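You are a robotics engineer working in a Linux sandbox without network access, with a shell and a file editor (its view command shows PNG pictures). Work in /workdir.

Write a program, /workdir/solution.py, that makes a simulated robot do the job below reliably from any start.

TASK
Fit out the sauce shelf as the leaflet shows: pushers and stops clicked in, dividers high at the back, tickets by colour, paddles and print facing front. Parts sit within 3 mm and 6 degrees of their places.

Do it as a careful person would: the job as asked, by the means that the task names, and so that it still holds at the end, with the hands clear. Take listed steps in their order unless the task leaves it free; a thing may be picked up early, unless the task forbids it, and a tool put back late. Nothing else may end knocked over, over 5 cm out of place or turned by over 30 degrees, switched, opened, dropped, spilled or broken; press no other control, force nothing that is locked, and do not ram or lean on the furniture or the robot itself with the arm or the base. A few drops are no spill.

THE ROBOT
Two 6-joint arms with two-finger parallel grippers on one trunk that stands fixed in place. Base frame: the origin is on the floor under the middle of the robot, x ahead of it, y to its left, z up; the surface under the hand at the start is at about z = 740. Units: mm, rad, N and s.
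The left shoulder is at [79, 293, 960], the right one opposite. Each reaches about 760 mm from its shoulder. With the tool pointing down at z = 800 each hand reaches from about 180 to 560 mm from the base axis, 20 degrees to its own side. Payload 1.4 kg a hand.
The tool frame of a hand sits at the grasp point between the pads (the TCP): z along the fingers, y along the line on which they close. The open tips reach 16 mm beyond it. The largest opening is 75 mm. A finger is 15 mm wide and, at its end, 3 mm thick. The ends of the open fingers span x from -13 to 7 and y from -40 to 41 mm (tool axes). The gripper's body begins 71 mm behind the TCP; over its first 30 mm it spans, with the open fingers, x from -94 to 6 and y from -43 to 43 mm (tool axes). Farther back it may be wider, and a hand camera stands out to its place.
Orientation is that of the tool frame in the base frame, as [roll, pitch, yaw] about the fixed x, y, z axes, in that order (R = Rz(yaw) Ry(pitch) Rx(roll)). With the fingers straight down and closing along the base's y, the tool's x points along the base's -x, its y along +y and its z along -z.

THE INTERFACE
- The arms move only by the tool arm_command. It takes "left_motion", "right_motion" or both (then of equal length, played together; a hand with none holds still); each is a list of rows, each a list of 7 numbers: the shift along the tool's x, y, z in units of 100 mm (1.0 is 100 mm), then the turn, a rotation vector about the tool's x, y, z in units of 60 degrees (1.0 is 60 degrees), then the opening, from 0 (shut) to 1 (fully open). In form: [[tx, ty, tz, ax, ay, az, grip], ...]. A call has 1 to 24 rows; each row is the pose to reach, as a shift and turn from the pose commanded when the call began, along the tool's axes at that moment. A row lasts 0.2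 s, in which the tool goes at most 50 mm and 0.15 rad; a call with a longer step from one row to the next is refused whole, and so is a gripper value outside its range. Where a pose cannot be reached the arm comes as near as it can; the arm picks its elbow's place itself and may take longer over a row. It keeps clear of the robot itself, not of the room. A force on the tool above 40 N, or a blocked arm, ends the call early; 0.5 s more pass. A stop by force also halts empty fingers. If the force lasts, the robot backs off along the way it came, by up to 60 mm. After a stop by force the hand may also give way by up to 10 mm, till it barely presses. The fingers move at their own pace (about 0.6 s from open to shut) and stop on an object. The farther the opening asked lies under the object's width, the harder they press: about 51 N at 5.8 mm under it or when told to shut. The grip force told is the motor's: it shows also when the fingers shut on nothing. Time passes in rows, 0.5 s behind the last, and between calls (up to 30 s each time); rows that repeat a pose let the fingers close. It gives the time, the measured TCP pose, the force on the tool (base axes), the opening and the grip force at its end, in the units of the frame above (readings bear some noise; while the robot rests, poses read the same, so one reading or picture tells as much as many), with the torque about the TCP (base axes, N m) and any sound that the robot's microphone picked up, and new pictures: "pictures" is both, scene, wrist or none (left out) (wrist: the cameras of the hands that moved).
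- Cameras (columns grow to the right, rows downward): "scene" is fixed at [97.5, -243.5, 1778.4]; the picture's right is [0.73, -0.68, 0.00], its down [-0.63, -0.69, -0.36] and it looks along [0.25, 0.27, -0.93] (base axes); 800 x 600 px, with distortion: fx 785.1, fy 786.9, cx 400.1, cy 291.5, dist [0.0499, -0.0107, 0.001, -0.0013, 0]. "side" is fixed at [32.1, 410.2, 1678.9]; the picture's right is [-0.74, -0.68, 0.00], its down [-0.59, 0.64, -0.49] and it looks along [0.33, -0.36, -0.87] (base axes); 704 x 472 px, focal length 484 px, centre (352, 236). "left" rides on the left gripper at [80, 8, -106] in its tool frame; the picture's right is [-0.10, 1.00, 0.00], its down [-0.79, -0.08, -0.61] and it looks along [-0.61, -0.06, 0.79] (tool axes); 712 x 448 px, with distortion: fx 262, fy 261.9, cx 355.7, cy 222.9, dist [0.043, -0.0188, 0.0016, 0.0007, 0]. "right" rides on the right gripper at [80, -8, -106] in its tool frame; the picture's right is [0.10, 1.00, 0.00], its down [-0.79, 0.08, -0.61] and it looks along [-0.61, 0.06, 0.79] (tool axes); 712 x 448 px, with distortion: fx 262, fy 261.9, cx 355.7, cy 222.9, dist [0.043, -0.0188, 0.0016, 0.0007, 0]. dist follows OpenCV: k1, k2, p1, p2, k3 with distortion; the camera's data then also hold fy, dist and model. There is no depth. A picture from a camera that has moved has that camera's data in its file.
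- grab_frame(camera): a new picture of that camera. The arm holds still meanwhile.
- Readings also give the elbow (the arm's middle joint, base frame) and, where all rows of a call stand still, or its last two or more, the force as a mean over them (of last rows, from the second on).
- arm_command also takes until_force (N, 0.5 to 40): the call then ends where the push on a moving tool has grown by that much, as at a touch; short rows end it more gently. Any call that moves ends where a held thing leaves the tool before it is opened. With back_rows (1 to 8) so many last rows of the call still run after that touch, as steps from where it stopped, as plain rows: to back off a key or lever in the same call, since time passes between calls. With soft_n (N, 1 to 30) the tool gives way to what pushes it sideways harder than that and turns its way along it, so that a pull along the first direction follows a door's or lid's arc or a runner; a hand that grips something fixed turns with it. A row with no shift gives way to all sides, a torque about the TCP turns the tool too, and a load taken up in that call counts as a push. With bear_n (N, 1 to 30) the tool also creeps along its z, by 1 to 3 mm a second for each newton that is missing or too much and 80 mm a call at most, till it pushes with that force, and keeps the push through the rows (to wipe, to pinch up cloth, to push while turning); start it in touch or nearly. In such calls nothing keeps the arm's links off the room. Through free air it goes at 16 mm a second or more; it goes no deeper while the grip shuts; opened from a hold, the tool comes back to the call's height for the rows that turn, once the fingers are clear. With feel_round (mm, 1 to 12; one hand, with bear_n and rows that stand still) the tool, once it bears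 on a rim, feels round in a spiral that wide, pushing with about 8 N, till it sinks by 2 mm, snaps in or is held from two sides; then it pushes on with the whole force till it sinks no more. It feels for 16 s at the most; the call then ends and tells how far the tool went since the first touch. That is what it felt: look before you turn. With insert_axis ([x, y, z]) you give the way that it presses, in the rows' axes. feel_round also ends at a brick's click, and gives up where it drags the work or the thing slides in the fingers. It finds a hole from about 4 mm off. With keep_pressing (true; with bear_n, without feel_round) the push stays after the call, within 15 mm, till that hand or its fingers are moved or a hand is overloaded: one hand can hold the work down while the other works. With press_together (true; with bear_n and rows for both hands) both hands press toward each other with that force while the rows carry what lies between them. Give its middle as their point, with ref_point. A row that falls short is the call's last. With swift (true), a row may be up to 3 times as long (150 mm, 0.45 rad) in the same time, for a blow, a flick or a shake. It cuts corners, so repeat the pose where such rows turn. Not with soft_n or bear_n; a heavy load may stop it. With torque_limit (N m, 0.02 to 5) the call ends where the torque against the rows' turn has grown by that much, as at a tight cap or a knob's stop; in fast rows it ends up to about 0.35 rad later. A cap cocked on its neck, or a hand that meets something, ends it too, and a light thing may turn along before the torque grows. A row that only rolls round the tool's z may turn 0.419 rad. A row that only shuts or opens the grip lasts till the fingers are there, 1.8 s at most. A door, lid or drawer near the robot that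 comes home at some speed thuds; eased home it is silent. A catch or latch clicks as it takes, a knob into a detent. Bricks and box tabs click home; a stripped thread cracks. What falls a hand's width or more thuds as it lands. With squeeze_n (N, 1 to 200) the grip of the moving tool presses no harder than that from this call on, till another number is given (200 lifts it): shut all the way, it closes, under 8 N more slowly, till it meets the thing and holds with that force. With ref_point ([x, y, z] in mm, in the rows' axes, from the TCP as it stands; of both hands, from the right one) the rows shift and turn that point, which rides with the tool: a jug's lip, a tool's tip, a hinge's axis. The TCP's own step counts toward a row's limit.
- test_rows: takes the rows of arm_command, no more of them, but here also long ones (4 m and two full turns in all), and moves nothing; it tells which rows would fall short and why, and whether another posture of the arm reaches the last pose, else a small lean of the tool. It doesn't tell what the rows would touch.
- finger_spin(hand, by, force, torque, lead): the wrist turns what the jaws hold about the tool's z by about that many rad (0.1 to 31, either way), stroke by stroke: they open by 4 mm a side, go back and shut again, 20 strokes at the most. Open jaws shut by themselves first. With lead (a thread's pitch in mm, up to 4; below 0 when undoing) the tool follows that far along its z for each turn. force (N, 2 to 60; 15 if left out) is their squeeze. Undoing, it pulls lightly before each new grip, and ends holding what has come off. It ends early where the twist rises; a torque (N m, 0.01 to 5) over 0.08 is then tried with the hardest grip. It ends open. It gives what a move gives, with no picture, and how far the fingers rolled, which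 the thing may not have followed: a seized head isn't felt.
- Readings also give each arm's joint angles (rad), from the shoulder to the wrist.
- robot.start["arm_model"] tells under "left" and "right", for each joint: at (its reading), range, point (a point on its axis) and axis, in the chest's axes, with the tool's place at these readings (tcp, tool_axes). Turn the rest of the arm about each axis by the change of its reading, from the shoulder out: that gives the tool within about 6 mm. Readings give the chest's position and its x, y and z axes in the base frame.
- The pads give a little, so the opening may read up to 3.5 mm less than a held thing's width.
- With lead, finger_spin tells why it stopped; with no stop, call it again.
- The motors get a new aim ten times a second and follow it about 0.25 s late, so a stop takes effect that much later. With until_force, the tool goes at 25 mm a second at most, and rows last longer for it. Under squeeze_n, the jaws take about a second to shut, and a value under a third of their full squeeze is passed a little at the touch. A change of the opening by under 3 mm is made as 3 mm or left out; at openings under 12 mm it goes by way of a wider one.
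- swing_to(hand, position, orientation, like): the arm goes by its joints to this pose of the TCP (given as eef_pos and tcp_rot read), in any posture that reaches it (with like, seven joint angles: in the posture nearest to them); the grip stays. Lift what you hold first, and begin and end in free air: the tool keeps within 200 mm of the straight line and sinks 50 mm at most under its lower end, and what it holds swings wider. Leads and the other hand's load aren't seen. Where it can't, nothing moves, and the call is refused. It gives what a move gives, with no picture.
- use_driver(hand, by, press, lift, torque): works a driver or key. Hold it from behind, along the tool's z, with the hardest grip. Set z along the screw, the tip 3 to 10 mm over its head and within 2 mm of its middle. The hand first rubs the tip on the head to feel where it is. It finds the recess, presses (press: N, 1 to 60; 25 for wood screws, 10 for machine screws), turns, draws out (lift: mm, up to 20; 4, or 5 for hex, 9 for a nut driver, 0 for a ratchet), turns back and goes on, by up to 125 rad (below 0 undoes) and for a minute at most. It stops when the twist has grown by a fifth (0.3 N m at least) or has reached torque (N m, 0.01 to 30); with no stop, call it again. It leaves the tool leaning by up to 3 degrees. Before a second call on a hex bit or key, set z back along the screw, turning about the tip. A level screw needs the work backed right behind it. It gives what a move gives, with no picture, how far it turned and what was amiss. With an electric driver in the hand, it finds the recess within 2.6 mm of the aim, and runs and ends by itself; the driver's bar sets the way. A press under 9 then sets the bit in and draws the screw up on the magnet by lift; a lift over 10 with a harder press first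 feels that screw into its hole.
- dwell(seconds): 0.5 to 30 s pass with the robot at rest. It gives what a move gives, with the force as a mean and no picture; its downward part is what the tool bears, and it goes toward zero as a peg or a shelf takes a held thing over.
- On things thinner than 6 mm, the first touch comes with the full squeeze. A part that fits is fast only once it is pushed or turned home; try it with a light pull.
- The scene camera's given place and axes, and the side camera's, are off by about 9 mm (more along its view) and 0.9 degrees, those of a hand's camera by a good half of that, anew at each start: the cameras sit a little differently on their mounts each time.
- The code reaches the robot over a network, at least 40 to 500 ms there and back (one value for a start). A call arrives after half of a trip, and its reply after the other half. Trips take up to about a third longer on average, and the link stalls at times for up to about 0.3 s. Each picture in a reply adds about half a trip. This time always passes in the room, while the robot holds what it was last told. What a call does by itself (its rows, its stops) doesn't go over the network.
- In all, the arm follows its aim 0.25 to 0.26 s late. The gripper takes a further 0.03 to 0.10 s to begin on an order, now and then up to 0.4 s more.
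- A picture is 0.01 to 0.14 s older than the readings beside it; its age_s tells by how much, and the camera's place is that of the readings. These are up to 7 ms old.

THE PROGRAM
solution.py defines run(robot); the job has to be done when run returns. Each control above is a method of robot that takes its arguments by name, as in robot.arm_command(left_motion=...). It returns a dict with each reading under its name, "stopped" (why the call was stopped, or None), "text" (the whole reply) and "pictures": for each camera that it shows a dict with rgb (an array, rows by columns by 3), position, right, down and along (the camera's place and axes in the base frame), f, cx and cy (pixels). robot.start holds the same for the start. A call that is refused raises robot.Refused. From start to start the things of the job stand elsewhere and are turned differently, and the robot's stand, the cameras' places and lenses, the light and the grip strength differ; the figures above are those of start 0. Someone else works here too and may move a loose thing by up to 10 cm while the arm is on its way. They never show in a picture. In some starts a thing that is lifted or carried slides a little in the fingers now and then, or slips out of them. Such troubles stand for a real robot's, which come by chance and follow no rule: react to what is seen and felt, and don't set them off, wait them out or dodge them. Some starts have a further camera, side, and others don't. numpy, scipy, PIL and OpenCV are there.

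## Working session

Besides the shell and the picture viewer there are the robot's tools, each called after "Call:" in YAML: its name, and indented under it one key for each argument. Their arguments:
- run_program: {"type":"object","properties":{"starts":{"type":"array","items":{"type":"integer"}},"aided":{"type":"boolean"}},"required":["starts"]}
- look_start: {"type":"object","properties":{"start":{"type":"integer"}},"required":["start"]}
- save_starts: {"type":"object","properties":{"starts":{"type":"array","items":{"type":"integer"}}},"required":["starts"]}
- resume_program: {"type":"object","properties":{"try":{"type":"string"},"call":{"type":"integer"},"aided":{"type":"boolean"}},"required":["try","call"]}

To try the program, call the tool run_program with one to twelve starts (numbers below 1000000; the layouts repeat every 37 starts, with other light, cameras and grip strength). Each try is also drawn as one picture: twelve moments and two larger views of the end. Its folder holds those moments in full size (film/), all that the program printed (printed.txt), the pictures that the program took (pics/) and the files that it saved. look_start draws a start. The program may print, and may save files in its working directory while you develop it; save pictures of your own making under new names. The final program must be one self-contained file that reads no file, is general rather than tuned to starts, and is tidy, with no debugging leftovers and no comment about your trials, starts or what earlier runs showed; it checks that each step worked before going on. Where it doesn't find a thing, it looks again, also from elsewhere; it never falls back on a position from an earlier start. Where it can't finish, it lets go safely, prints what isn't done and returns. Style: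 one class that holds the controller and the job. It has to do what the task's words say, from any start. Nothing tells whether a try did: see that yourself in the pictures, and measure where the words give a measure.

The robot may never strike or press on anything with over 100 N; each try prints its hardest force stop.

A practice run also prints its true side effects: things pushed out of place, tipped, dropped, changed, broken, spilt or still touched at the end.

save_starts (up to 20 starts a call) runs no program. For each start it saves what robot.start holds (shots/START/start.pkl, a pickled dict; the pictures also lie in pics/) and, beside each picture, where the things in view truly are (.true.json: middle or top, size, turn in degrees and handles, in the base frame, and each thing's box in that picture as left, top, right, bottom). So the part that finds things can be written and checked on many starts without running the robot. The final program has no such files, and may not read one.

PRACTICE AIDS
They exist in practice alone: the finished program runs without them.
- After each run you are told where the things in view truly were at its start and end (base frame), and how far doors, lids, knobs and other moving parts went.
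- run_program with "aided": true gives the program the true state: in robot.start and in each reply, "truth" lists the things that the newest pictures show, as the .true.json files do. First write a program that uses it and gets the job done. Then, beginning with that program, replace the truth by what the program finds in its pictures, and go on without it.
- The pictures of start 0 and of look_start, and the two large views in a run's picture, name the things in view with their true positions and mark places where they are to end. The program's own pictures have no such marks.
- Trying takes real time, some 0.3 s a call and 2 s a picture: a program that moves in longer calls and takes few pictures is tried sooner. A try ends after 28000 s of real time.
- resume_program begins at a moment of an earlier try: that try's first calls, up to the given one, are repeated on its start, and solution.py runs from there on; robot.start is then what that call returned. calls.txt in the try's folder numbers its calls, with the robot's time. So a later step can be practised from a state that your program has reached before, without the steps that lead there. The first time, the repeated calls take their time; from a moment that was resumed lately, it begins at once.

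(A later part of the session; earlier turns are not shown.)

```bash
cd /workdir && cat src/d_vision.py
```

```text
    # ------------------------------------------------------------ seeing

    def snap(self, camera):
        """A new picture, taken once the arms have come to rest."""
        self.take_reading(self.robot.dwell(seconds=.5))
        reading = self.robot.grab_frame(camera=camera.name)
        for arm in self.arms:
            arm.hand.shape = hand_shape(self.reading[arm.side + "_finger_gap"], arm.sense)
        return self.view_of(camera, reading["pictures"][camera.name])

    def view_of(self, camera, picture):
        return Record(camera=camera, T=self.where(camera),
                      hands=[(arm.hand.shape, self.where(arm.hand, camera)) for arm in self.arms],
                      image=cv2.GaussianBlur(picture["rgb"].astype(np.float32), (0, 0), .6),
                      focal=(picture["f"], picture.get("fy", picture["f"])), centre=(picture["cx"], picture["cy"]),
                      dist=picture.get("dist", np.zeros(5)))

    def scenery(self, view, thing):
        """All other things, in the camera's frame."""
        return [hand for hand in view.hands if not thing.arm] + [
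            (other.shape, inv(view.T) @ self.where(other)) for other in self.things()
            if other is not thing and not (thing.whole and other in self.fitted())]

    def form_of(self, thing):
        """The shape by which a thing is best recognised where it is now."""
        return (self.held(thing) and thing.shape.held or not thing.parent and thing.shape.loose
                or thing.whole or thing.shape)

    def outline(self, view, form, T, scenery):
        """The points of a shape's outline that the camera should see, and the change of colour at each."""
        eye = inv(T)[:3, 3]
        rays, pixels = unit(form.points - eye), project(view, carry(T, form.points))
        on = np.flatnonzero((np.einsum("nfi,ni->nf", form.faces, rays).prod(1) < 0) & in_frame(view, pixels))
        on = on[np.unique(np.c_[form.line[on], pixels[on] // 1.5], axis=0, return_index=True)[1]]
        faces, radius = form.faces[on], form.radius[on]
        outward = unit(np.cross(form.along[on], rays[on]))
        outward *= np.sign((outward * faces.sum(1)).sum(1, keepdims=True))
        points = form.points[on] + radius * (outward - faces.sum(1) / (1 + faces.prod(1).sum(1, keepdims=True)))
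        pixel = norm(points - eye, axis=1, keepdims=True) / view.focal[0]
        depth, _ = cast([(form, T, -.15)] + [(*other, 1.5) for other in scenery], np.zeros(3),
                        carry(T, form.points[on]))
        beside = carry(T, form.points[on] + 2 * pixel * outward)
        beyond, behind = cast([(form, T, 0)] + [(*other, 0) for other in scenery], np.zeros(3), beside)
        unknown = np.isinf(beyond) & ~self.hits_table(view, beside, 55)
        behind[unknown] = COLOURS["room"]
        own = np.array([body.colour for body in form.solids])[form.owner[on]]
        faint = norm(own - behind, axis=1) < 45
        contrast = unit(np.where(faint[:, None], 1, own - behind - form.by_hue * (own - behind).mean(1)[:, None]))
        seen = (depth >= 1) & (~faint | (own == COLOURS["clear"]).all(1))
        return Record(points=points[seen], along=form.along[on][seen], outward=outward[seen],
                      faces=faces[seen], owner=form.owner[on][seen],  # DEV
                      line=form.line[on][seen], contrast=contrast[seen], faint=faint[seen],
                      say=np.where(faint | unknown, .35, 1)[seen])

    def off_table(self, points):
        """How far points lie outside the part of the table on which the things stood at first."""
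        return (points[:, :2] @ self.table[:, :2].T + self.table[:, 2]).max(1)

    def hits_table(self, view, rays, margin):
        rays = rays @ view.T[:3, :3].T
        return self.off_table(view.T[:3, 3] + rays * (view.T[2, 3] - TABLE_Z) / np.maximum(-rays[:, 2:], 1e-3)) < margin

    def guesses(self, view, rim, T, cov, blur):
        """A few steps, within cov, that bring the outline near to edges of the picture."""
        some = self.random.permutation(len(rim.points))[:160]
        points, normals = rim.points[some], trace(view, rim, T)[1][some]
        slope = np.array([carry(T @ step_pose(1e-4 * e) - T, points) for e in np.eye(6)]) / 1e-4
        root, kept, scale = np.linalg.cholesky(cov), np.zeros((1, 6)), 1.2
        for _ in range(4):
            width = np.clip(blur * scale / 4, 1, 6)
            image = cv2.GaussianBlur(view.image, (0, 0), width * .7)
            draws = np.vstack([kept, kept[self.random.integers(len(kept), size=1200)]
                               + scale * self.random.normal(size=(1200, 6))])
            moved = project(view, carry(T, points) + np.tensordot(draws @ root.T, slope, 1))
            fall = ((sample(image, moved - width * normals) - sample(image, moved + width * normals))
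                    * rim.contrast[some]).sum(2)
            score = np.tanh(np.where(rim.faint[some], np.abs(fall), fall) / 30).mean(1) - .003 * (draws ** 2).sum(1)
            kept, scale = draws[np.argsort(-score)[:25]], scale * .45
        return kept[[0, 4, 12]] @ root.T

    def refine(self, view, form, T, cov, scenery, step, reaches):
        """Fits the outline to the edges by least squares, starting from the pose T moved by step."""
        fit = Record(step=step, share=0., count=0)
        for turn, reach in enumerate(reaches):
            if turn % 2 == 0:
                fit.rim = self.outline(view, form, T @ step_pose(fit.step), scenery)
            if len(fit.rim.points) < 15:
                return Record(step=step, share=0., count=0)
            pixels, normals, rate = trace(view, fit.rim, T @ step_pose(fit.step))
            offset, strength = seek_edges(view, fit.rim, pixels, normals, reach)
            wanted, miss = offset + rate @ fit.step, offset
            for width in (reach, reach / 2, reach / 3, reach / 3):
                trust = np.clip(strength / 8 - .2, 0, 1) / (1 + (miss / width) ** 2) ** 2
                shared = .2 ** 2 + (.12 * norm(rate[:, :3], axis=1)) ** 2       # the error common to an edge
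                weights = trust / (.4 ** 2 + np.bincount(fit.rim.line, trust)[fit.rim.line] * shared / 2)
                fit.weight, fit.pull = rate.T * weights @ rate, rate.T * weights @ wanted
                fit.step = np.linalg.solve(inv(cov) + fit.weight, fit.pull)
                miss = wanted - rate @ fit.step
            fit.good = (np.abs(miss) < np.maximum(1.1, .4 * norm(rate[:, :3], axis=1))) & (strength > 3)
            fit.share, fit.count = np.average(fit.good, weights=fit.rim.say), len(miss)
        return fit

    def best_fit(self, view, thing, noise=spread(.1, .1, .1, .06, .06, .06)):
        """Fits a thing near where it is expected; None if too little of it is in view."""
        (T, slope), form = self.relation(thing, view.camera), self.form_of(thing)
        cov, scenery = slope @ self.cov @ slope.T + noise, self.scenery(view, thing)
        rim = self.outline(view, form, T, scenery)
        if len(rim.points) < 25:
            return None
        rate = trace(view, rim, T)[2]
        blur = np.sqrt(np.quantile(((rate @ cov) * rate).sum(1), .7))
        steps = [np.zeros(6), *(self.guesses(view, rim, T, cov, blur) if blur > 2 else ())]
        fits = [self.refine(view, form, T, cov, scenery, step, (6, 4, 3, 2.5)) for step in steps]
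        fits.append(self.refine(view, form, T, cov, scenery, np.zeros(6), (2, 2.5)))
        for fit in fits:
            fit.slope, fit.noise = slope, noise
            fit.share *= min(2 * fit.count / len(rim.points), 1) * (fit.step @ inv(cov) @ fit.step < 60)
        self.note("fit", view, thing, T, cov, max(fits, key=lambda fit: fit.share), blur)  # DEV
        return max(fits, key=lambda fit: fit.share)

    def accept(self, view, fit, least=.7):
        """Takes a fit into the filter if the picture bears out that share of its outline."""
        if fit is None or fit.share < least:
            return False
        self.correct(fit.slope, fit.weight, fit.pull, fit.noise)
        view.T = self.where(view.camera)
        view.hands = [(arm.hand.shape, self.where(arm.hand, view.camera)) for arm in self.arms]
        return True

    def observe(self, view, thing, least=.7):
        return self.accept(view, self.best_fit(view, thing), least)

    def matches(self, view, placed, stances, centre, reach, grain, count=1):
        """Where on the table, within reach of centre, the picture looks like the shapes: (score, pose) pairs."""
        eye, foot = view.T[:3, 3], pose(*centre, TABLE_Z)
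        corners = np.vstack([carry(foot @ stance @ T, form.corners) for stance in stances for form, T in placed])
        level = corners[:, 2].mean()
        shadows = eye + (corners - eye) * (level - eye[2]) / (corners[:, 2:] - eye[2])
        half, shifts = int(np.abs(shadows[:, :2] - centre).max() / grain) + 6, int(reach / grain)

        def grid(n):
            xy = np.moveaxis(np.mgrid[-n:n + 1, -n:n + 1], 0, 2) * grain + centre
            return np.dstack([xy, np.full(xy.shape[:2], level)])

        rays = carry(inv(view.T), grid(half + shifts))
        pixels = project(view, rays)
        seen = in_frame(view, pixels)
        seen[seen] = cast([(*hand, 4) for hand in view.hands], np.zeros(3), rays[seen])[0] > 1
        if not seen.any():
            return []
        ground = tone(sample(view.image, pixels))
        ground[~seen] = np.median(ground[seen], axis=0)
        found = []
        for stance in stances:
            depth, colour = cast([(form, foot @ stance @ T, 0) for form, T in placed], eye,
                                 grid(half).reshape(-1, 3) - eye)
            mask = cv2.dilate(np.isfinite(depth).reshape(2 * half + 1, -1).astype(np.float32), np.ones((9, 9)))
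            model = cv2.GaussianBlur(tone(colour).reshape(*mask.shape, 3), (0, 0), .8)
            score = likeness(ground, model, mask)
            for _ in range(count):
                row, column = np.unravel_index(score.argmax(), score.shape)
                shift = pose((row - shifts) * grain, (column - shifts) * grain)
                found.append((score[row, column], shift @ foot @ stance))
                cv2.circle(score, (int(column), int(row)), int(40 / grain), -1, -1)
        return found

    def vacant(self, thing, T, margin):
        """Whether a thing at T would have its middle clear of the robot and, by margin, of all known things."""
        middle = carry(T, [thing.shape.middle])
        return ahead_of_robot(middle) > 15 and all(
            distance(other.shape.solids, carry(inv(self.where(other)), middle)) > margin - 7 * (other in self.holders)
            for other in self.things())

    def search(self, views, thing, centre, reach):
        """Seeks a thing on the table, as far as reach tiles ahead and aside from centre; all views have to agree."""
        self.put(thing, None, None)
        placed = [(thing.shape, np.eye(4))] + [(part.shape, part.T) for part in self.parts if part.parent is thing]
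        if thing.name in ("shelf", "rack"):
            grain, rough = 3, [pose(yaw=yaw) for yaw in (-14, 0, 14)]
            fine = [pose(yaw=yaw) for yaw in range(-20, 21, 5)]
        else:
            grain, rough, fine = 2, stances(thing.shape, 120), stances(thing.shape, 15)

        def ranked(poses, spots, *how):
            found = [match for view in views for at in spots for match in self.matches(view, placed, poses, at, *how)]
            return ((score, T) for score, T in sorted(found, key=lambda match: -match[0]) if self.vacant(thing, T, 15))

        best, tiles = (0, None), np.array(list(itertools.product(*(range(-n, n + 1) for n in reach)))) * 176 + centre
        for _, guess in distinct(ranked(rough, tiles, 88, 4, 2), thing, 35, 4)[:5]:
            for score, T in distinct(ranked(fine, [carry(guess, thing.shape.middle)[:2]], 24, grain), thing, 35, .35):
                share = self.agreement(views, thing, T, placed[1:]) if score > .4 else 0
                self.note("try", thing, T, score, share)  # DEV
                if share > .7 and share + score / 2 > best[0]:
                    best = share + score / 2, T
            if best[0] > 1.15:
                break
        if best[0]:
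            self.put(thing, None, best[1], on_table(best[1], 5, 7))
        return bool(best[0])

    def agreement(self, views, thing, T, load=()):
        """The share of a thing's outline that the views show, if it stands at about T with a load of placed shapes."""
        cov = on_table(T, 4, 6) + spread(2, 2, 2, .5, .5, .5)
        fits = [self.refine(view, self.form_of(thing), inv(view.T) @ T, cov,
                            self.scenery(view, thing) + [(form, inv(view.T) @ T @ U) for form, U in load],
                            np.zeros(6), (8, 5, 3, 2.5)) for view in views]
        shares = [fit.share for fit in fits if fit.count > 45]
        return np.mean(shares) if len(shares) >= min(2, len(views)) else 0.

    def evidence(self, view, part):
        """A grid of rays, each with how much more it shows the part than the scenery, and the scenery's depth."""
        pixels = project(view, RAYS)
        seen, rays = tone(sample(view.image, pixels)).reshape(-1, 3), RAYS.reshape(-1, 3)
        depth, colour = cast([(*other, 1) for other in self.scenery(view, part)], np.zeros(3), rays)
        sure = in_frame(view, pixels).ravel() & (np.isfinite(depth) | self.hits_table(view, rays, 50))
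        expected = tone(colour)
        for shade in np.unique(colour[sure], axis=0):
            same = sure & (colour == shade).all(1)
            expected[same] = np.median(seen[same], axis=0)
        own = tone(part.shape.solids[0].colour) + np.median((expected - tone(colour))[sure], axis=0)
        if part.name in ("ticket", "header"):
            sure = in_frame(view, pixels).ravel()
        odds = np.tanh((norm(seen - expected, axis=1) - norm(seen - own, axis=1)) / .15).clip(-.7) * sure
        odds = cv2.morphologyEx(odds.reshape(RAYS.shape[:2]), cv2.MORPH_CLOSE, np.ones((5, 5)))
        return np.dstack([odds, depth.clip(0, 9999).reshape(odds.shape)]).astype(np.float32)

    def cover(self, view, evidence, points, turns, middles):
        """How much evidence a part, given by points round its middle, covers in each of many poses."""
        middles, turns = carry(inv(view.T), middles), view.T[:3, :3].T @ turns.as_matrix()
        area = np.abs(np.einsum("ni,nij->nj", unit(middles), turns)) @ unit(1 / points.std(0))
        points = points @ turns.transpose(0, 2, 1) + middles[:, None]
        found = along_rays(evidence, points)
        return area * (found[..., 0] * (points[..., 2] < found[..., 1] + 4)).mean(1)

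    def evolve(self, form, rate, turns, middles, cells):
        """Improves the best pose of each cell by ever smaller random steps: (score, pose) pairs, the best first."""
        order, points = np.argsort(-rate(turns, middles)), filling(form, 90, self.random)
        kept = np.resize(order[np.sort(np.unique(cells[order], axis=0, return_index=True)[1])], 80)
        levers = 1.7 * np.sqrt(points.var(0).sum() - points.var(0))
        for number, scale in enumerate(np.geomspace(6, .7, 24)):
            steps = self.random.normal(0, scale, (2400, 6)) * (np.arange(2400) % 30 > 0)[:, None]
            if number == 6:                 # the worst poses make way for the best ones, turned over
                kept[-24:] = np.tile(kept[:8], 3)
                steps[-720:, 3:] += np.diag(np.pi * levers).repeat(240, 0)
            turns = turns[kept.repeat(30)] * Rotation.from_rotvec(steps[:, 3:] / levers)
            middles = middles[kept.repeat(30)] + steps[:, :3]
            scores = rate(turns, middles)
            kept = scores.reshape(80, 30).argmax(1) + 30 * np.arange(80)
            kept = kept[np.argsort(-scores[kept])]
        return [(scores[k], pose(*middles[k]) @ step_pose(np.r_[0, 0, 0, turns[k].as_rotvec()]) @ pose(*-form.middle))
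                for k in kept]

    def landings(self, views, part, centre):
        """Poses near centre in which a fallen plate explains the views, with their scores."""
        form, hinge, count = part.shape, unit(np.array(KINDS[part.name].feet[1])), 30000
        maps, points = [self.evidence(view, part) for view in views], filling(form, 90, self.random) - form.middle

        def rate(turns, middles):
            covers = [self.cover(view, found, points, turns, middles) for view, found in zip(views, maps)]
            return np.mean(covers, 0) - (norm(middles[:, :2] - centre, axis=1) / 400) ** 2

        wild = self.random.uniform(0, 1, (count, 1)) ** 2
        turns = (Rotation.from_rotvec(self.random.normal(0, (.3, .3, 2), (count, 3)) * wild)
                 * Rotation.from_matrix(part.last[:3, :3])
                 * Rotation.from_rotvec(self.random.normal(0, 1.2, (count, 1)) * hinge))
        middles = np.r_[centre, 0] + self.random.normal(size=(count, 3)) * (25 + 75 * wild)
        middles[:, 2] = TABLE_Z + self.random.uniform(0, 25, count) - (turns.as_matrix()[:, 2] @ points.T).min(1)
        return self.evolve(form, rate, turns, middles, np.c_[middles[:, :2] // 25, turns.as_matrix()[:, 2, 2].round()])

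    def shading(self, view, part):
        """A grid of rays, each with its brightness, whether the scenery is black there, and the scenery's depth."""
        depth, colour = cast([(*other, 2) for other in self.scenery(view, part)], np.zeros(3), RAYS.reshape(-1, 3))
        pixels = project(view, RAYS)
        light = cv2.GaussianBlur(np.log(sample(view.image, pixels).max(2).clip(30, 110)), (0, 0), 1)
        blind = (colour == COLOURS["black"]).all(1) | ~in_frame(view, pixels).ravel()
        return np.c_[light.ravel(), blind, depth.clip(0, 9999)].reshape(RAYS.shape).astype(np.float32)

    def tumbles(self, views, part, centre):
        """Poses near centre in which a fallen pusher, turned any way, has the dark outline that the views show."""
        ways = unit(self.random.normal(size=(400, 3)))
        rims, maps = contours(part.shape, ways, 40), [self.shading(view, part) for view in views]
        taken = [carry(self.where(other), other.shape.middle) for other in self.pushers if self.known(other)]

        def rate(turns, middles):
            score = -(norm(middles[:, :2] - centre, axis=1) / 600) ** 2
            score -= sum(norm(middles - middle, axis=1) < 30 for middle in taken)
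            for view, found in zip(views, maps):
                at, R = carry(inv(view.T), middles), view.T[:3, :3].T @ turns.as_matrix()
                rim = rims[(np.einsum("ni,nij->nj", at, R) @ ways.T).argmax(1)] @ R.transpose(0, 2, 1)[:, None]
                points = at[:, None] + rim[:, 0]
                inner, outer = (along_rays(found, points + side * rim[:, 1]) for side in (-3, 2))
                blind = np.maximum(outer[..., 1], points[..., 2] > outer[..., 2] + 15)
                score += (np.tanh(2 * (outer - inner)[..., 0]) * (1 - blind) + .3 * blind).mean(1) / len(views)
            return score

        middles = np.r_[centre, TABLE_Z + 30] + self.random.normal(0, (70, 70, 9), (30000, 3))
        turns = Rotation.from_quat(self.random.normal(size=(30000, 4)))
        middles = middles[np.argsort(-rate(turns, middles))[:50].repeat(600)] + self.random.normal(0, 3, (30000, 3))
        return self.evolve(part.shape, rate, turns, middles, turns.as_rotvec() // .6)

    def search_fallen(self, views, part, centre):
        """Seeks a part that has fallen near centre: it may lie or lean on anything, or have come straight down."""
        best, upright = (0, None), pose(*part.last[:2, 3], TABLE_Z, np.degrees(np.arctan2(*part.last[1::-1, 0])))
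        across = np.cross(unit(np.array(KINDS[part.name].feet[1])), (0, 0, 1))
        below = [(.2, upright @ pose(*side * across[:2], z)) for side in (-7, 0, 7) for z in (0, 11, 22)]
        poses = (self.tumbles if part.name == "pusher" else self.landings)(views, part, centre)
        for score, T in below + distinct(poses, part, 20, .5):
            share, T = self.triangulate(views, part, T, spread(4, 4, 4, 6, 6, 6))
            self.note("try", part, T, score, share)  # DEV
            if share > .8 - min(score, .5) / 3 and share + score / 2 > best[0] and self.vacant(part, T, 1):
                best = share + score / 2, T
        if best[0]:
            T = self.triangulate(views, part, best[1], spread(4, 4, 4, 9, 9, 9))[1]
            turn = 90 / norm(part.shape.corners - part.shape.middle, axis=1).max()
            self.put(part, None, T @ self.way_round(views, part, T), spread(2, 2, 2, turn, turn, turn))
            self.observe(views[-1], part)

    def way_round(self, views, part, T):
        """The half turn, if any, that a part's outline leaves open, judged by its print and its last pose."""
        def odds(turn):
            U, last = T @ turn, part.last
            prior = U[2, 2] * last[2, 2] + .2 * U[:3, 1] @ last[:3, 1] - norm((U - last)[:2, 3]) / 60
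            return prior + sum(5 * self.lettering(view, part, inv(view.T) @ U) for view in views if part.name in PRINT)

        upside_down = pose(z=part.shape.corners[:, 2].max(), roll=180)
        turns = [np.eye(4), pose(yaw=180), upside_down, upside_down @ pose(yaw=180)]
        return max(turns[:dict(stop=4, ticket=4, header=2).get(part.name, 1)], key=odds)

    def lettering(self, view, part, T):
        """Positive if there is print where a part at T should have it, negative if not, zero if that is hidden."""
        rays = carry(T, list(itertools.product(*PRINT[part.name])))
        depth, _ = cast([(*other, 4) for other in self.scenery(view, part)], np.zeros(3), rays)
        pixels = project(view, rays).reshape(33, 6, 2)
        hidden = ((1 - depth) * norm(rays, axis=1) > 8).reshape(33, 6) | ~in_frame(view, pixels)
        if hidden.any(1).mean() > .7 or unit(rays.mean(0)) @ T[:3, 0] < .25:
            return 0.
        return np.tanh(norm(sample(view.image, pixels)[~hidden.any(1)].std(0).mean(0)) / 22) - .5

    def triangulate(self, views, thing, T, cov):
        """Fits a thing near T to all the views at once: the share of its outline that they show, and its pose."""
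        step = np.zeros(6)
        for reach in (8, 5, 3, 2.5):
            fits = [self.refine(view, self.form_of(thing), inv(view.T) @ T @ step_pose(step), cov * (reach / 8) ** 4,
                                self.scenery(view, thing), np.zeros(6), [reach]) for view in views]
            fits = [fit for fit in fits if fit.count > 30]
            if len(fits) < 2:
                return 0., T
            weight = sum(fit.weight for fit in fits)
            step = np.linalg.solve(inv(cov) + weight, sum(fit.pull for fit in fits) + weight @ step)
        return np.mean([fit.share for fit in fits]), T @ step_pose(step)

    def slides(self, thing):
        """Where a thing may have slid unseen: poses, each with a covariance. A held one may swing at the fingertips."""
        T = thing.T
        if not self.held(thing):
            seated = thing.parent and (thing.clicked or thing.name != "pusher")
            return [(T, 4 * in_seat(thing) if seated else on_table(T, 6, 5))]
        sink = np.r_[-15 * self.where(thing)[2, :3], 0, 0, 0]
        swung = [pose(z=12, pitch=angle) @ pose(z=-12) @ T @ step_pose(sink) for angle in (-50, -25, 25, 50)]
        return [(T, in_hand(T, 4, 10)), (T, np.outer(sink, sink)), (T, in_hand(T, 10, 20)),
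                *((U, in_hand(U, 6, 10)) for U in swung)]

    def measure(self, view, thing):
        """Observes a thing that may have slid: True if it is there, False if not, None if it is hidden."""
        if self.held(thing):
            self.loosen(thing, in_hand(thing.T, .5, 1))
        first, T, cov = self.best_fit(view, thing), thing.T, self.cov
        if first is None:
            return None
        tries = [(max(.7, first.share + .15), first, T, cov)]
        for U, slide in self.slides(thing) if first.share < .75 else ():
            thing.T, self.cov = U, cov.copy()
            self.loosen(thing, slide)
            fit = self.best_fit(view, thing, spread(1, 1, 1, .3, .3, .3))
            if fit and fit.count > first.count / 2:
                tries.append((fit.share - .05 * (U is not T), fit, U, self.cov))
        _, fit, thing.T, self.cov = max(tries, key=lambda tried: tried[0])
        if self.cov is not cov:  # DEV
            self.note("SLID", self.label(thing), pose_step(inv(T) @ thing.T @ step_pose(fit.step)) * [1, 1, 1, 57, 57, 57], "swung" * (thing.T is not T))  # DEV
        return self.accept(view, fit, .5)

    def look(self, arm, *things):
        """Takes a picture from the hand, gets its bearings from what stands around, and measures the things."""
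        view = self.snap(arm.camera)
        for holder in sorted(filter(self.known, self.holders), key=lambda holder: norm((holder.T - view.T)[:3, 3])):
            if holder not in things:
                self.observe(view, holder)
        view.missing = [thing for thing in things if self.measure(view, thing) is False]
        return view
```

```bash
cd /workdir && cat src/f_plan.py src/e_motion.py
```

```text
    # ------------------------------------------------------------ planning

    def posture_costs(self, arm, hands):
        """How awkward each hand pose is; infinite where the arm cannot take it, or not lift from it."""
        shift = pose(*arm.chain.origin) @ inv(arm.base.T)
        q = np.stack([joint_angles(arm.chain, shift @ pose(z=z) @ hands) for z in (0, 35)]) - arm.errors[0]
        margin = np.minimum(q - arm.chain.low, arm.chain.high - q).min((0, -1))
        stretch = (.42 / np.maximum(q[..., 2].min(0), .1)) ** 4
        pitch = np.degrees(np.arctan2(-hands[..., 2, 0], -hands[..., 2, 2]))
        usable = (margin > .1) & (-50 < pitch) & (pitch < 70) & (hands[..., 2, 2] < -.25)
        tilt = ((pitch - 15) / 35) ** 2 + 2 * hands[..., 2, 1] ** 2
        return np.where(usable, tilt + .15 / np.maximum(margin, .1) + stretch, np.inf)

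    def hold_costs(self, part, grasps, poses):
        """Each arm paired with each grasp, and what these holds cost with the part in each of the poses."""
        holds, hands = list(itertools.product(self.arms, grasps)), poses[:, None] @ np.array([g.T for g in grasps])
        costs = np.hstack([self.posture_costs(arm, hands) for arm in self.arms]) + [grasp.cost for _, grasp in holds]
        for arm, shunned in part.shunned:
            costs += [3 * (other is arm and norm(pose_step(inv(shunned.T) @ grasp.T) * [1, 1, 1, 60, 60, 60]) < 20)
                      for other, grasp in holds]
        return holds, costs

    def clearance(self, arm, part, place, grasp, play):
        """The room round the hand when it holds a part at a place or opens by play; its body's counts half."""
        hand, room = pose(z=4 * grasp.by_tips) @ place @ grasp.T, np.inf
        shut, opened = hand_shape(grasp.width, arm.sense), hand_shape(grasp.width + play, arm.sense)
        if separation([*opened.solids, arm.housing], part.shape, inv(grasp.T)) < 3:
            return 0.
        others = [(thing.shape, inv(hand) @ self.where(thing)) for thing in self.things()
                  if thing is not part and norm((self.where(thing) - hand)[:2, 3]) < 360]
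        for solids, share in (([*opened.untraced, *shut.untraced, arm.housing], .5), (opened.traced + shut.traced, 1)):
            corners = carry(hand, np.vstack([body.corners for body in solids]))
            room = min(room, ahead_of_robot(corners), share * (corners[:, 2].min() - TABLE_Z))
            for form, T in others:
                gap = separation(solids, form, T) if room > 0 else 0
                room = min(room, max(share * gap, 1.4 + gap / 12 if form is self.header.shape else 0))   # it gives way
        return room

    @staticmethod
    def hands_apart(part, *holds):
        """The room between two hands that hold a part, and between them and the part when they open."""
        rooms = []
        for (arm, grasp), (other, other_grasp) in itertools.permutations(holds):
            opened = [*hand_shape(grasp.width + GRASP_PLAY, arm.sense).solids, arm.housing]
            shut, T = hand_shape(other_grasp.width, other.sense), inv(grasp.T) @ other_grasp.T
            rooms += [separation(opened, part.shape, inv(grasp.T)), separation(opened, shut, T),
                      separation(hand_shape(grasp.width, arm.sense).traced, shut, T),
                      distance(opened, carry(T, other.housing.corners)) / 2]
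        return min(rooms)

    def free_spots(self, part):
        """Spots on the table that are clear of all other things."""
        others = [(thing.shape.solids, inv(self.where(thing))) for thing in self.things() if thing is not part]
        points = np.array(list(itertools.product(range(200, 620, 45), range(-560, 560, 45), [TABLE_Z + 8])))
        return [pose(*point[:2], TABLE_Z) for point in points[self.off_table(points) < -15]
                if all(distance(solids, carry(T, [point])) > 50 for solids, T in others)]

    def rests(self, part):
        """Places where a part can be put down on its way: (holder, pose on it) pairs."""
        if part.name == "divider":
            places = [(self.shelf, pose(0, y, 11)) for y in DIVIDER_ROWS]
        elif part.name == "stop":
            places = [(self.small_rack, pose(x, 48)) for x in (-60, 0, 60)]
        elif part.name == "ticket":
            places = [(self.shelf, pose(-106, y, 10)) for y in LANES.values()]
            places += [(self.small_rack, pose(x, y)) for x in (-60, 0, 60) for y in (-48, 48)]
        elif part.name == "pusher":
            spots = [(self.shelf, pose(-22, y, 14)) for y in LANES.values()]
            spots += [(None, spot) for spot in self.free_spots(part)]
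            ups = np.array([(0, 0, 1), (1, 0, 0), self.where(part)[2, :3]])
            ways = [T for T in stances(part.shape, 30) if (ups @ T[2, :3]).max() > .95]
            return [(holder, spot @ way) for holder, spot in spots for way in ways]
        else:
            places = []
        return [(holder, T) for holder, T in places
                if all(norm((self.where(holder) @ T - self.where(thing))[:3, 3]) > 15 for thing in self.things())]

    def meetings(self, part, giver, grasp):
        """Poses in the air in which one hand can offer a part, and what each hold of the other hand costs there."""
        hands = np.array([pose(400, y, TABLE_Z + 230, pitch=-pitch, roll=-giver.sense * roll) @ tool_pose(0, 0, 0, yaw)
                          for y in (-90, 0, 90) for pitch in (0, 25, 50) for roll in (10, 30, 50, 70)
                          for yaw in range(0, 360, 15)])
        poses = hands @ inv(grasp)
        holds, costs = self.hold_costs(part, KINDS[part.name].grasps, poses)
        costs += self.posture_costs(giver, hands)[:, None] + [np.inf if arm is giver else 0 for arm, _ in holds]
        apart = giver.sense * (poses[:, 1] @ np.transpose([g.T[:, 2] for _, g in holds]) - hands[:, 1, 2:3])
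        return poses, costs + np.where(apart > .7, 4 / np.maximum(apart, .7) ** 2, np.inf)

    def plan(self, part, goal, giver=None, giving=None):
        """The first move of the best way to bring a part to its goal, from where it is or out of a giver's grasp."""
        places = [(part.parent, part.T), (self.shelf, goal), *self.rests(part)]
        poses = np.array([self.where(holder) @ T if holder else T for holder, T in places])
        kind = KINDS[part.name]
        holds, costs = self.hold_costs(part, kind.grasps, poses)
        if giver:
            meetings, meeting_costs = self.meetings(part, giver, giving.T)
            costs[0] = meeting_costs.min(0)
        detour = 4 + norm(poses[:, :2, 3] - poses[0, :2, 3], axis=1) / 400
        checked = set()
        while len(checked) < 1500:
            total, layers, best = np.r_[0, np.full(len(places) - 1, np.inf)], [], (np.inf, 0)
            for moves in range(1, 5):
                taken = total[:, None] + costs
                put = taken.min(0) + costs
                layers.append((taken.argmin(0), put.argmin(1)))
                total = put.min(1) + detour
                best = min(best, (total[1], moves))
                total[:2] = np.inf
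            (cost, moves), place, steps = best, 1, []
            if cost == np.inf:
                break
            for sources, means in layers[moves - 1::-1]:
                steps += [(place, means[place]), (sources[means[place]], means[place])]
                place = steps[-1][0]
            if checked.issuperset(steps):
                place, hold = steps[-2]
                return Record(cost=cost, part=part, arm=holds[hold][0], grasp=holds[hold][1], tries=0,
                              source=places[place if giver else 0], target=places[place],
                              meeting=meetings[meeting_costs[:, hold].argmin()] if giver else None)
            for place, hold in set(steps) - checked:
                checked.add((place, hold))
                arm, grasp = holds[hold]
                if giver and place == 0:
                    costs[place, hold] += tightness(self.hands_apart(part, (giver, giving), (arm, grasp)))
                    continue
                play = RELEASE_PLAY if place == 1 else GRASP_PLAY
                costs[place, hold] += tightness(self.clearance(arm, part, poses[place], grasp, play))
                q, hardest = self.angles_for(arm, poses[place] @ grasp.T), 30 if place == 1 and kind.clicks else 8
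                for force, weight in ((8, 1), (hardest, .3)):
                    aim = self.lean(arm, q, (-1, 0, -force), poses[place, :3, 3])
                    costs[place, hold] += weight * self.cramp(arm, aim)
        return None

    def nearer_place(self, part, arm, grasp):
        """A pose in easy reach in which a hand can lay down a part that lies awkwardly, or None."""
        place = self.where(part)
        way = max(stances(part.shape, 15), key=lambda T: np.sum(T[:3, :3] * place[:3, :3]))
        spots = [spot @ way for spot in self.free_spots(part) if norm((spot - place)[:2, 3]) > 100]
        for T in sorted(spots, key=lambda T: abs(norm((T - arm.base.T)[:2, 3]) - 320)):
            if (np.isfinite(self.posture_costs(arm, T @ grasp.T)) and self.clearance(arm, part, T, grasp, 30) > 1
                    and all(separation(part.shape.solids, thing.shape, inv(T) @ self.where(thing)) > 15
                            for thing in self.things())):
                return T
        return None

    def picks(self, part, place):
        """The best moves that take up a part that lies at a place; they have no target yet."""
        kind, moves = KINDS[part.name], []
        holds, (costs,) = self.hold_costs(part, kind.nips + kind.grasps[::3], place[None])
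        for hold in np.flatnonzero(np.isfinite(costs)):
            arm, grasp = holds[hold]
            cost = costs[hold] + tightness(self.clearance(arm, part, place, grasp, GRASP_PLAY))
            if cost < 35:
                moves.append(Record(cost=cost, part=part, arm=arm, grasp=grasp, tries=0, source=(part.parent, part.T)))
        return sorted(moves, key=lambda move: move.cost)[:16]

    def plan_pick(self, part, goal):
        """A move that picks a fallen part up, for the other hand to take over or else to lay it down nearer."""
        moves = self.picks(part, self.where(part))
        for move in moves:
            sequel = self.plan(part, goal, move.arm, move.grasp)
            move.cost, move.target = move.cost + (sequel.cost if sequel else np.inf), (self.other(move.arm).hand, None)
        if any(move.cost < np.inf for move in moves):
            return min(moves, key=lambda move: move.cost)
        for move in moves:
            move.target = None, self.nearer_place(part, move.arm, move.grasp)
            if move.target[1] is not None:
                return move
        return None

    def free_ways(self, part):
        """Level shifts by which a part can slide from where it lies, without meeting anything or leaving the table."""
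        place, others = self.where(part), [thing for thing in self.things() if thing is not part]
        along = unit(place[:3, :3] @ KINDS[part.name].feet[1] * (1, 1, 0))
        ways = [carry(pose(yaw=yaw), length * along) for length in (35, 65, 100) for yaw in range(0, 360, 45)]
        return [way for way in ways if self.off_table(carry(place, [part.shape.middle]) + way) < 0 and all(
            separation(part.shape.solids, thing.shape, inv(pose(*share * way[:2], 5) @ place) @ self.where(thing)) > 0
            for share in (.3, .6, 1) for thing in others)]

    def plan_drag(self, part, _goal):
        """A move in which the fingertips press on a part that lies hemmed in and drag it to where it can be picked."""
        place, moves = self.where(part), []
        above = carry(place, part.shape.middle) + (0, 0, 100)
        depth = min(cast([(part.shape, place, 0)], above, np.array([(0., 0., -1.)]))[0][0], 100)
        spot = inv(place) @ pose(*above - (0, 0, depth - 7.5))
        touches = [Record(T=spot @ pose(roll=roll, pitch=-pitch) @ tool_pose(0, 0, 14.5, yaw), width=0, cost=0,
                          by_tips=False) for roll in (-25, 0, 25) for pitch in (0, 25) for yaw in (-90, 0, 90)]
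        for way in self.free_ways(part):
            ends = np.array([place, pose(*way) @ place])
            picks, (holds, costs) = self.picks(part, ends[1]), self.hold_costs(part, touches, ends)
            for (arm, touch), cost in zip(holds, costs.sum(0) + norm(way) / 20):
                if picks and cost < np.inf:
                    cost += picks[0].cost + sum(tightness(self.clearance(arm, part, T, touch, 0)) for T in ends)
                    moves.append(Record(cost=cost, part=part, arm=arm, grasp=touch, way=way, target=None))
        return min((move for move in moves if move.cost < np.inf), key=lambda move: move.cost, default=None)
    # ------------------------------------------------------------ moving

    def play(self, arm, aims):
        """Runs the arm through joint aims, a row each."""
        poses, last = [forward(arm.chain, arm.aim)[0]], arm.aim
        for aim in aims:
            step = inv(poses[-1]) @ forward(arm.chain, aim)[0]
            rows = int(max(norm(step[:3, 3]) / 42, norm(pose_step(step)[3:]) / .135)) + 1
            poses += [forward(arm.chain, q)[0] for q in np.linspace(last, aim, rows + 1)[1:]]
            last = aim
        arm.aim = last
        for first in range(0, len(poses) - 1, 24):
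            steps = [inv(poses[first]) @ T for T in poses[first + 1:first + 25]]
            rows = [[*T[:3, 3] / 100, *pose_step(T)[3:] / np.radians(60), arm.gap / FULL_GAP] for T in steps]
            self.take_reading(self.robot.arm_command(**{arm.side + "_motion": np.array(rows).tolist()}))
            if self.reading["stopped"] or "out of reach" in self.reading["text"]:
                self.note("stopped", [l for l in self.reading["text"].split("\n") if not l.startswith(("left_", "right_", "chest"))], aims[-1])  # DEV
                reason = self.reading["stopped"] or "out of reach"
                for halted in self.arms:
                    if halted is arm or halted.side in reason:
                        self.regain_aim(halted)
                raise RuntimeError(f"the {arm.side} arm stopped short ({reason})")

    def regain_aim(self, arm):
        """Rows count from the last aim, which a stop leaves unknown; an absolute order sets it again."""
        place, turn, angles = (self.reading[arm.side + key] for key in ("_eef_pos", "_tcp_rot", "_joint angles"))
        arm.aim, arm.bias = arm.q, np.zeros(6)
        self.take_reading(self.robot.swing_to(hand=arm.side, position=place, orientation=turn, like=angles))

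    def angles_for(self, arm, T):
        """The joint readings at which the hand truly has the pose T."""
        q = joint_angles(arm.chain, pose(*arm.chain.origin) @ inv(arm.base.T) @ T, .975)
        q = q - (self.causes(arm, q, 0) * arm.errors).sum(0)
        return np.clip(q, arm.chain.low + .06, arm.chain.high - .06)

    def follow(self, arm, path):
        """Moves through joint angles, aiming beyond them by what friction holds back, and learns how much that is."""
        heading = np.tanh(np.diff([arm.q, *path], axis=0) / .0007)
        self.play(arm, path + arm.bias + TRAIL * heading)
        if norm((forward(arm.chain, path[-1])[0] - self.read_pose(arm))[:3, 3]) > 24:
            raise RuntimeError(f"something is in the {arm.side} hand's way")
        miss = np.clip(path[-1] - arm.q, -.015, .015) * np.abs(heading[-1])
        arm.bias = np.clip(arm.bias + .45 * miss, -.04, .04)

    def glide(self, arm, T, pace=25.):
        """Moves the hand along a straight line, by about pace mm a row."""
        start = self.where(arm.hand)
        turn, shift = pose_step(inv(start) @ T)[3:], T[:3, 3] - start[:3, 3]
        rows = int(max(norm(shift), 220 * norm(turn)) / pace) + 1
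        self.follow(arm, np.array([
            self.angles_for(arm, pose(*shift * share) @ start @ step_pose(np.r_[0, 0, 0, turn * share]))
            for share in np.linspace(0, 1, rows + 1)[1:]]))

    def settle(self, arm, T, tolerance, pace, points=((0, 0, 0),)):
        """Glides to T and corrects until the points of the hand are within tolerance of their places."""
        for _ in range(4):
            self.glide(arm, T, pace)
            miss = carry(T - self.where(arm.hand), points)
            self.note("settle", miss[0], (self.angles_for(arm, T) - arm.q) * 1000, arm.bias * 1000)  # DEV
            if norm(miss * (1, 1, .5), axis=1).max() < tolerance:
                break

    def raised(self, arm, T, height):
        """T, moved clear of the robot and by height over the table, and tipped forward if it is out of reach."""
        corners = [arm.hand.shape.corners, arm.housing.corners]
        if arm.load:
            corners.append(carry(arm.load.T, arm.load.shape.corners))
        pivot = pose(*(T @ arm.load.T if arm.load else T)[:3, 3])
        for pitch in range(0, 46, 3):
            U = pivot @ pose(pitch=-pitch) @ inv(pivot) @ T
            points = carry(U, np.vstack(corners))
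            U = pose(max(0, -ahead_of_robot(points)), 0, max(0, TABLE_Z + height - points[:, 2].min())) @ U
            if norm((self.hand_at(arm, self.angles_for(arm, pose(4, 0, 4) @ U)) - pose(4, 0, 4) @ U)[:3, 3]) < 1:
                break
        return U

    def travel(self, arm, T):
        """Goes up, across above everything, and down to T."""
        here = self.where(arm.hand)
        way = np.linspace(here[:2, 3], T[:2, 3], 8)
        corners = np.vstack([[*way[0], TABLE_Z + 58]] + [carry(self.where(thing), thing.shape.corners)
                                                         for thing in self.things() if thing is not arm.load])
        height = corners[norm(corners[:, None, :2] - way, axis=2).min(1) < 200, 2].max() - TABLE_Z + 24
        start, end = self.raised(arm, here, height), self.raised(arm, T, height)
        if start[2, 3] > here[2, 3] + 5:
            self.glide(arm, start)
        goal = self.angles_for(arm, end)
        path = np.linspace(arm.q, goal, int(np.abs(goal - arm.q).max() / .08) + 2)[1:-1]
        self.follow(arm, np.array([*(self.angles_for(arm, self.raised(arm, self.hand_at(arm, q), height))
                                     for q in path), goal]))
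        if end[2, 3] > T[2, 3] + 1:
            self.glide(arm, T)

    def hand_at(self, arm, q):
        """The hand's true pose at the joint readings q."""
        tool = forward(arm.chain, q + (self.causes(arm, q, 0) * arm.errors).sum(0))[0]
        return arm.base.T @ pose(*-arm.chain.origin) @ tool

    def open_to(self, arm, gap):
        arm.gap = float(np.clip(gap, 0, FULL_GAP))
        self.play(arm, [arm.aim] * 2)

    def park(self, arm):
        spot = tool_pose(245, arm.sense * 500, TABLE_Z + 220, yaw=arm.sense * 30)
        if norm((self.where(arm.hand) - spot)[:3, 3]) > 60:
            self.travel(arm, spot)

    def engage(self, arm):
        """Gives an arm the room to work."""
        self.park(self.other(arm))

    def other(self, arm):
        return self.left if arm is self.right else self.right

    def lean(self, arm, q, forces, points):
        """The aim at which the arm, held at q, pushes with forces at points of the room."""
        wrench = np.c_[np.atleast_2d(forces), np.cross(np.atleast_2d(points), forces)].sum(0)
        return q + arm.bias + forward(arm.chain, q)[1].T @ wrench / 1000 / STIFFNESS

    def cramp(self, arm, aim, margin=3.):
        """By how much an aim has the hand nearer to the robot than the arm would follow."""
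        corners = np.vstack([arm.hand.shape.corners, arm.housing.corners])
        return max(0, margin - ahead_of_robot(carry(forward(arm.chain, aim)[0], corners)))

    def eased(self, arm, aim, down):
        """An aim that presses with the force down, and leans ahead as far as it must to stay clear of the robot."""
        for _ in range(20):
            if self.cramp(arm, aim, 2 + down / 4):
                aim = self.lean(arm, aim - arm.bias, (.2 + down / 100, 0, 0), self.where(arm.hand)[:3, 3])
        return aim
```

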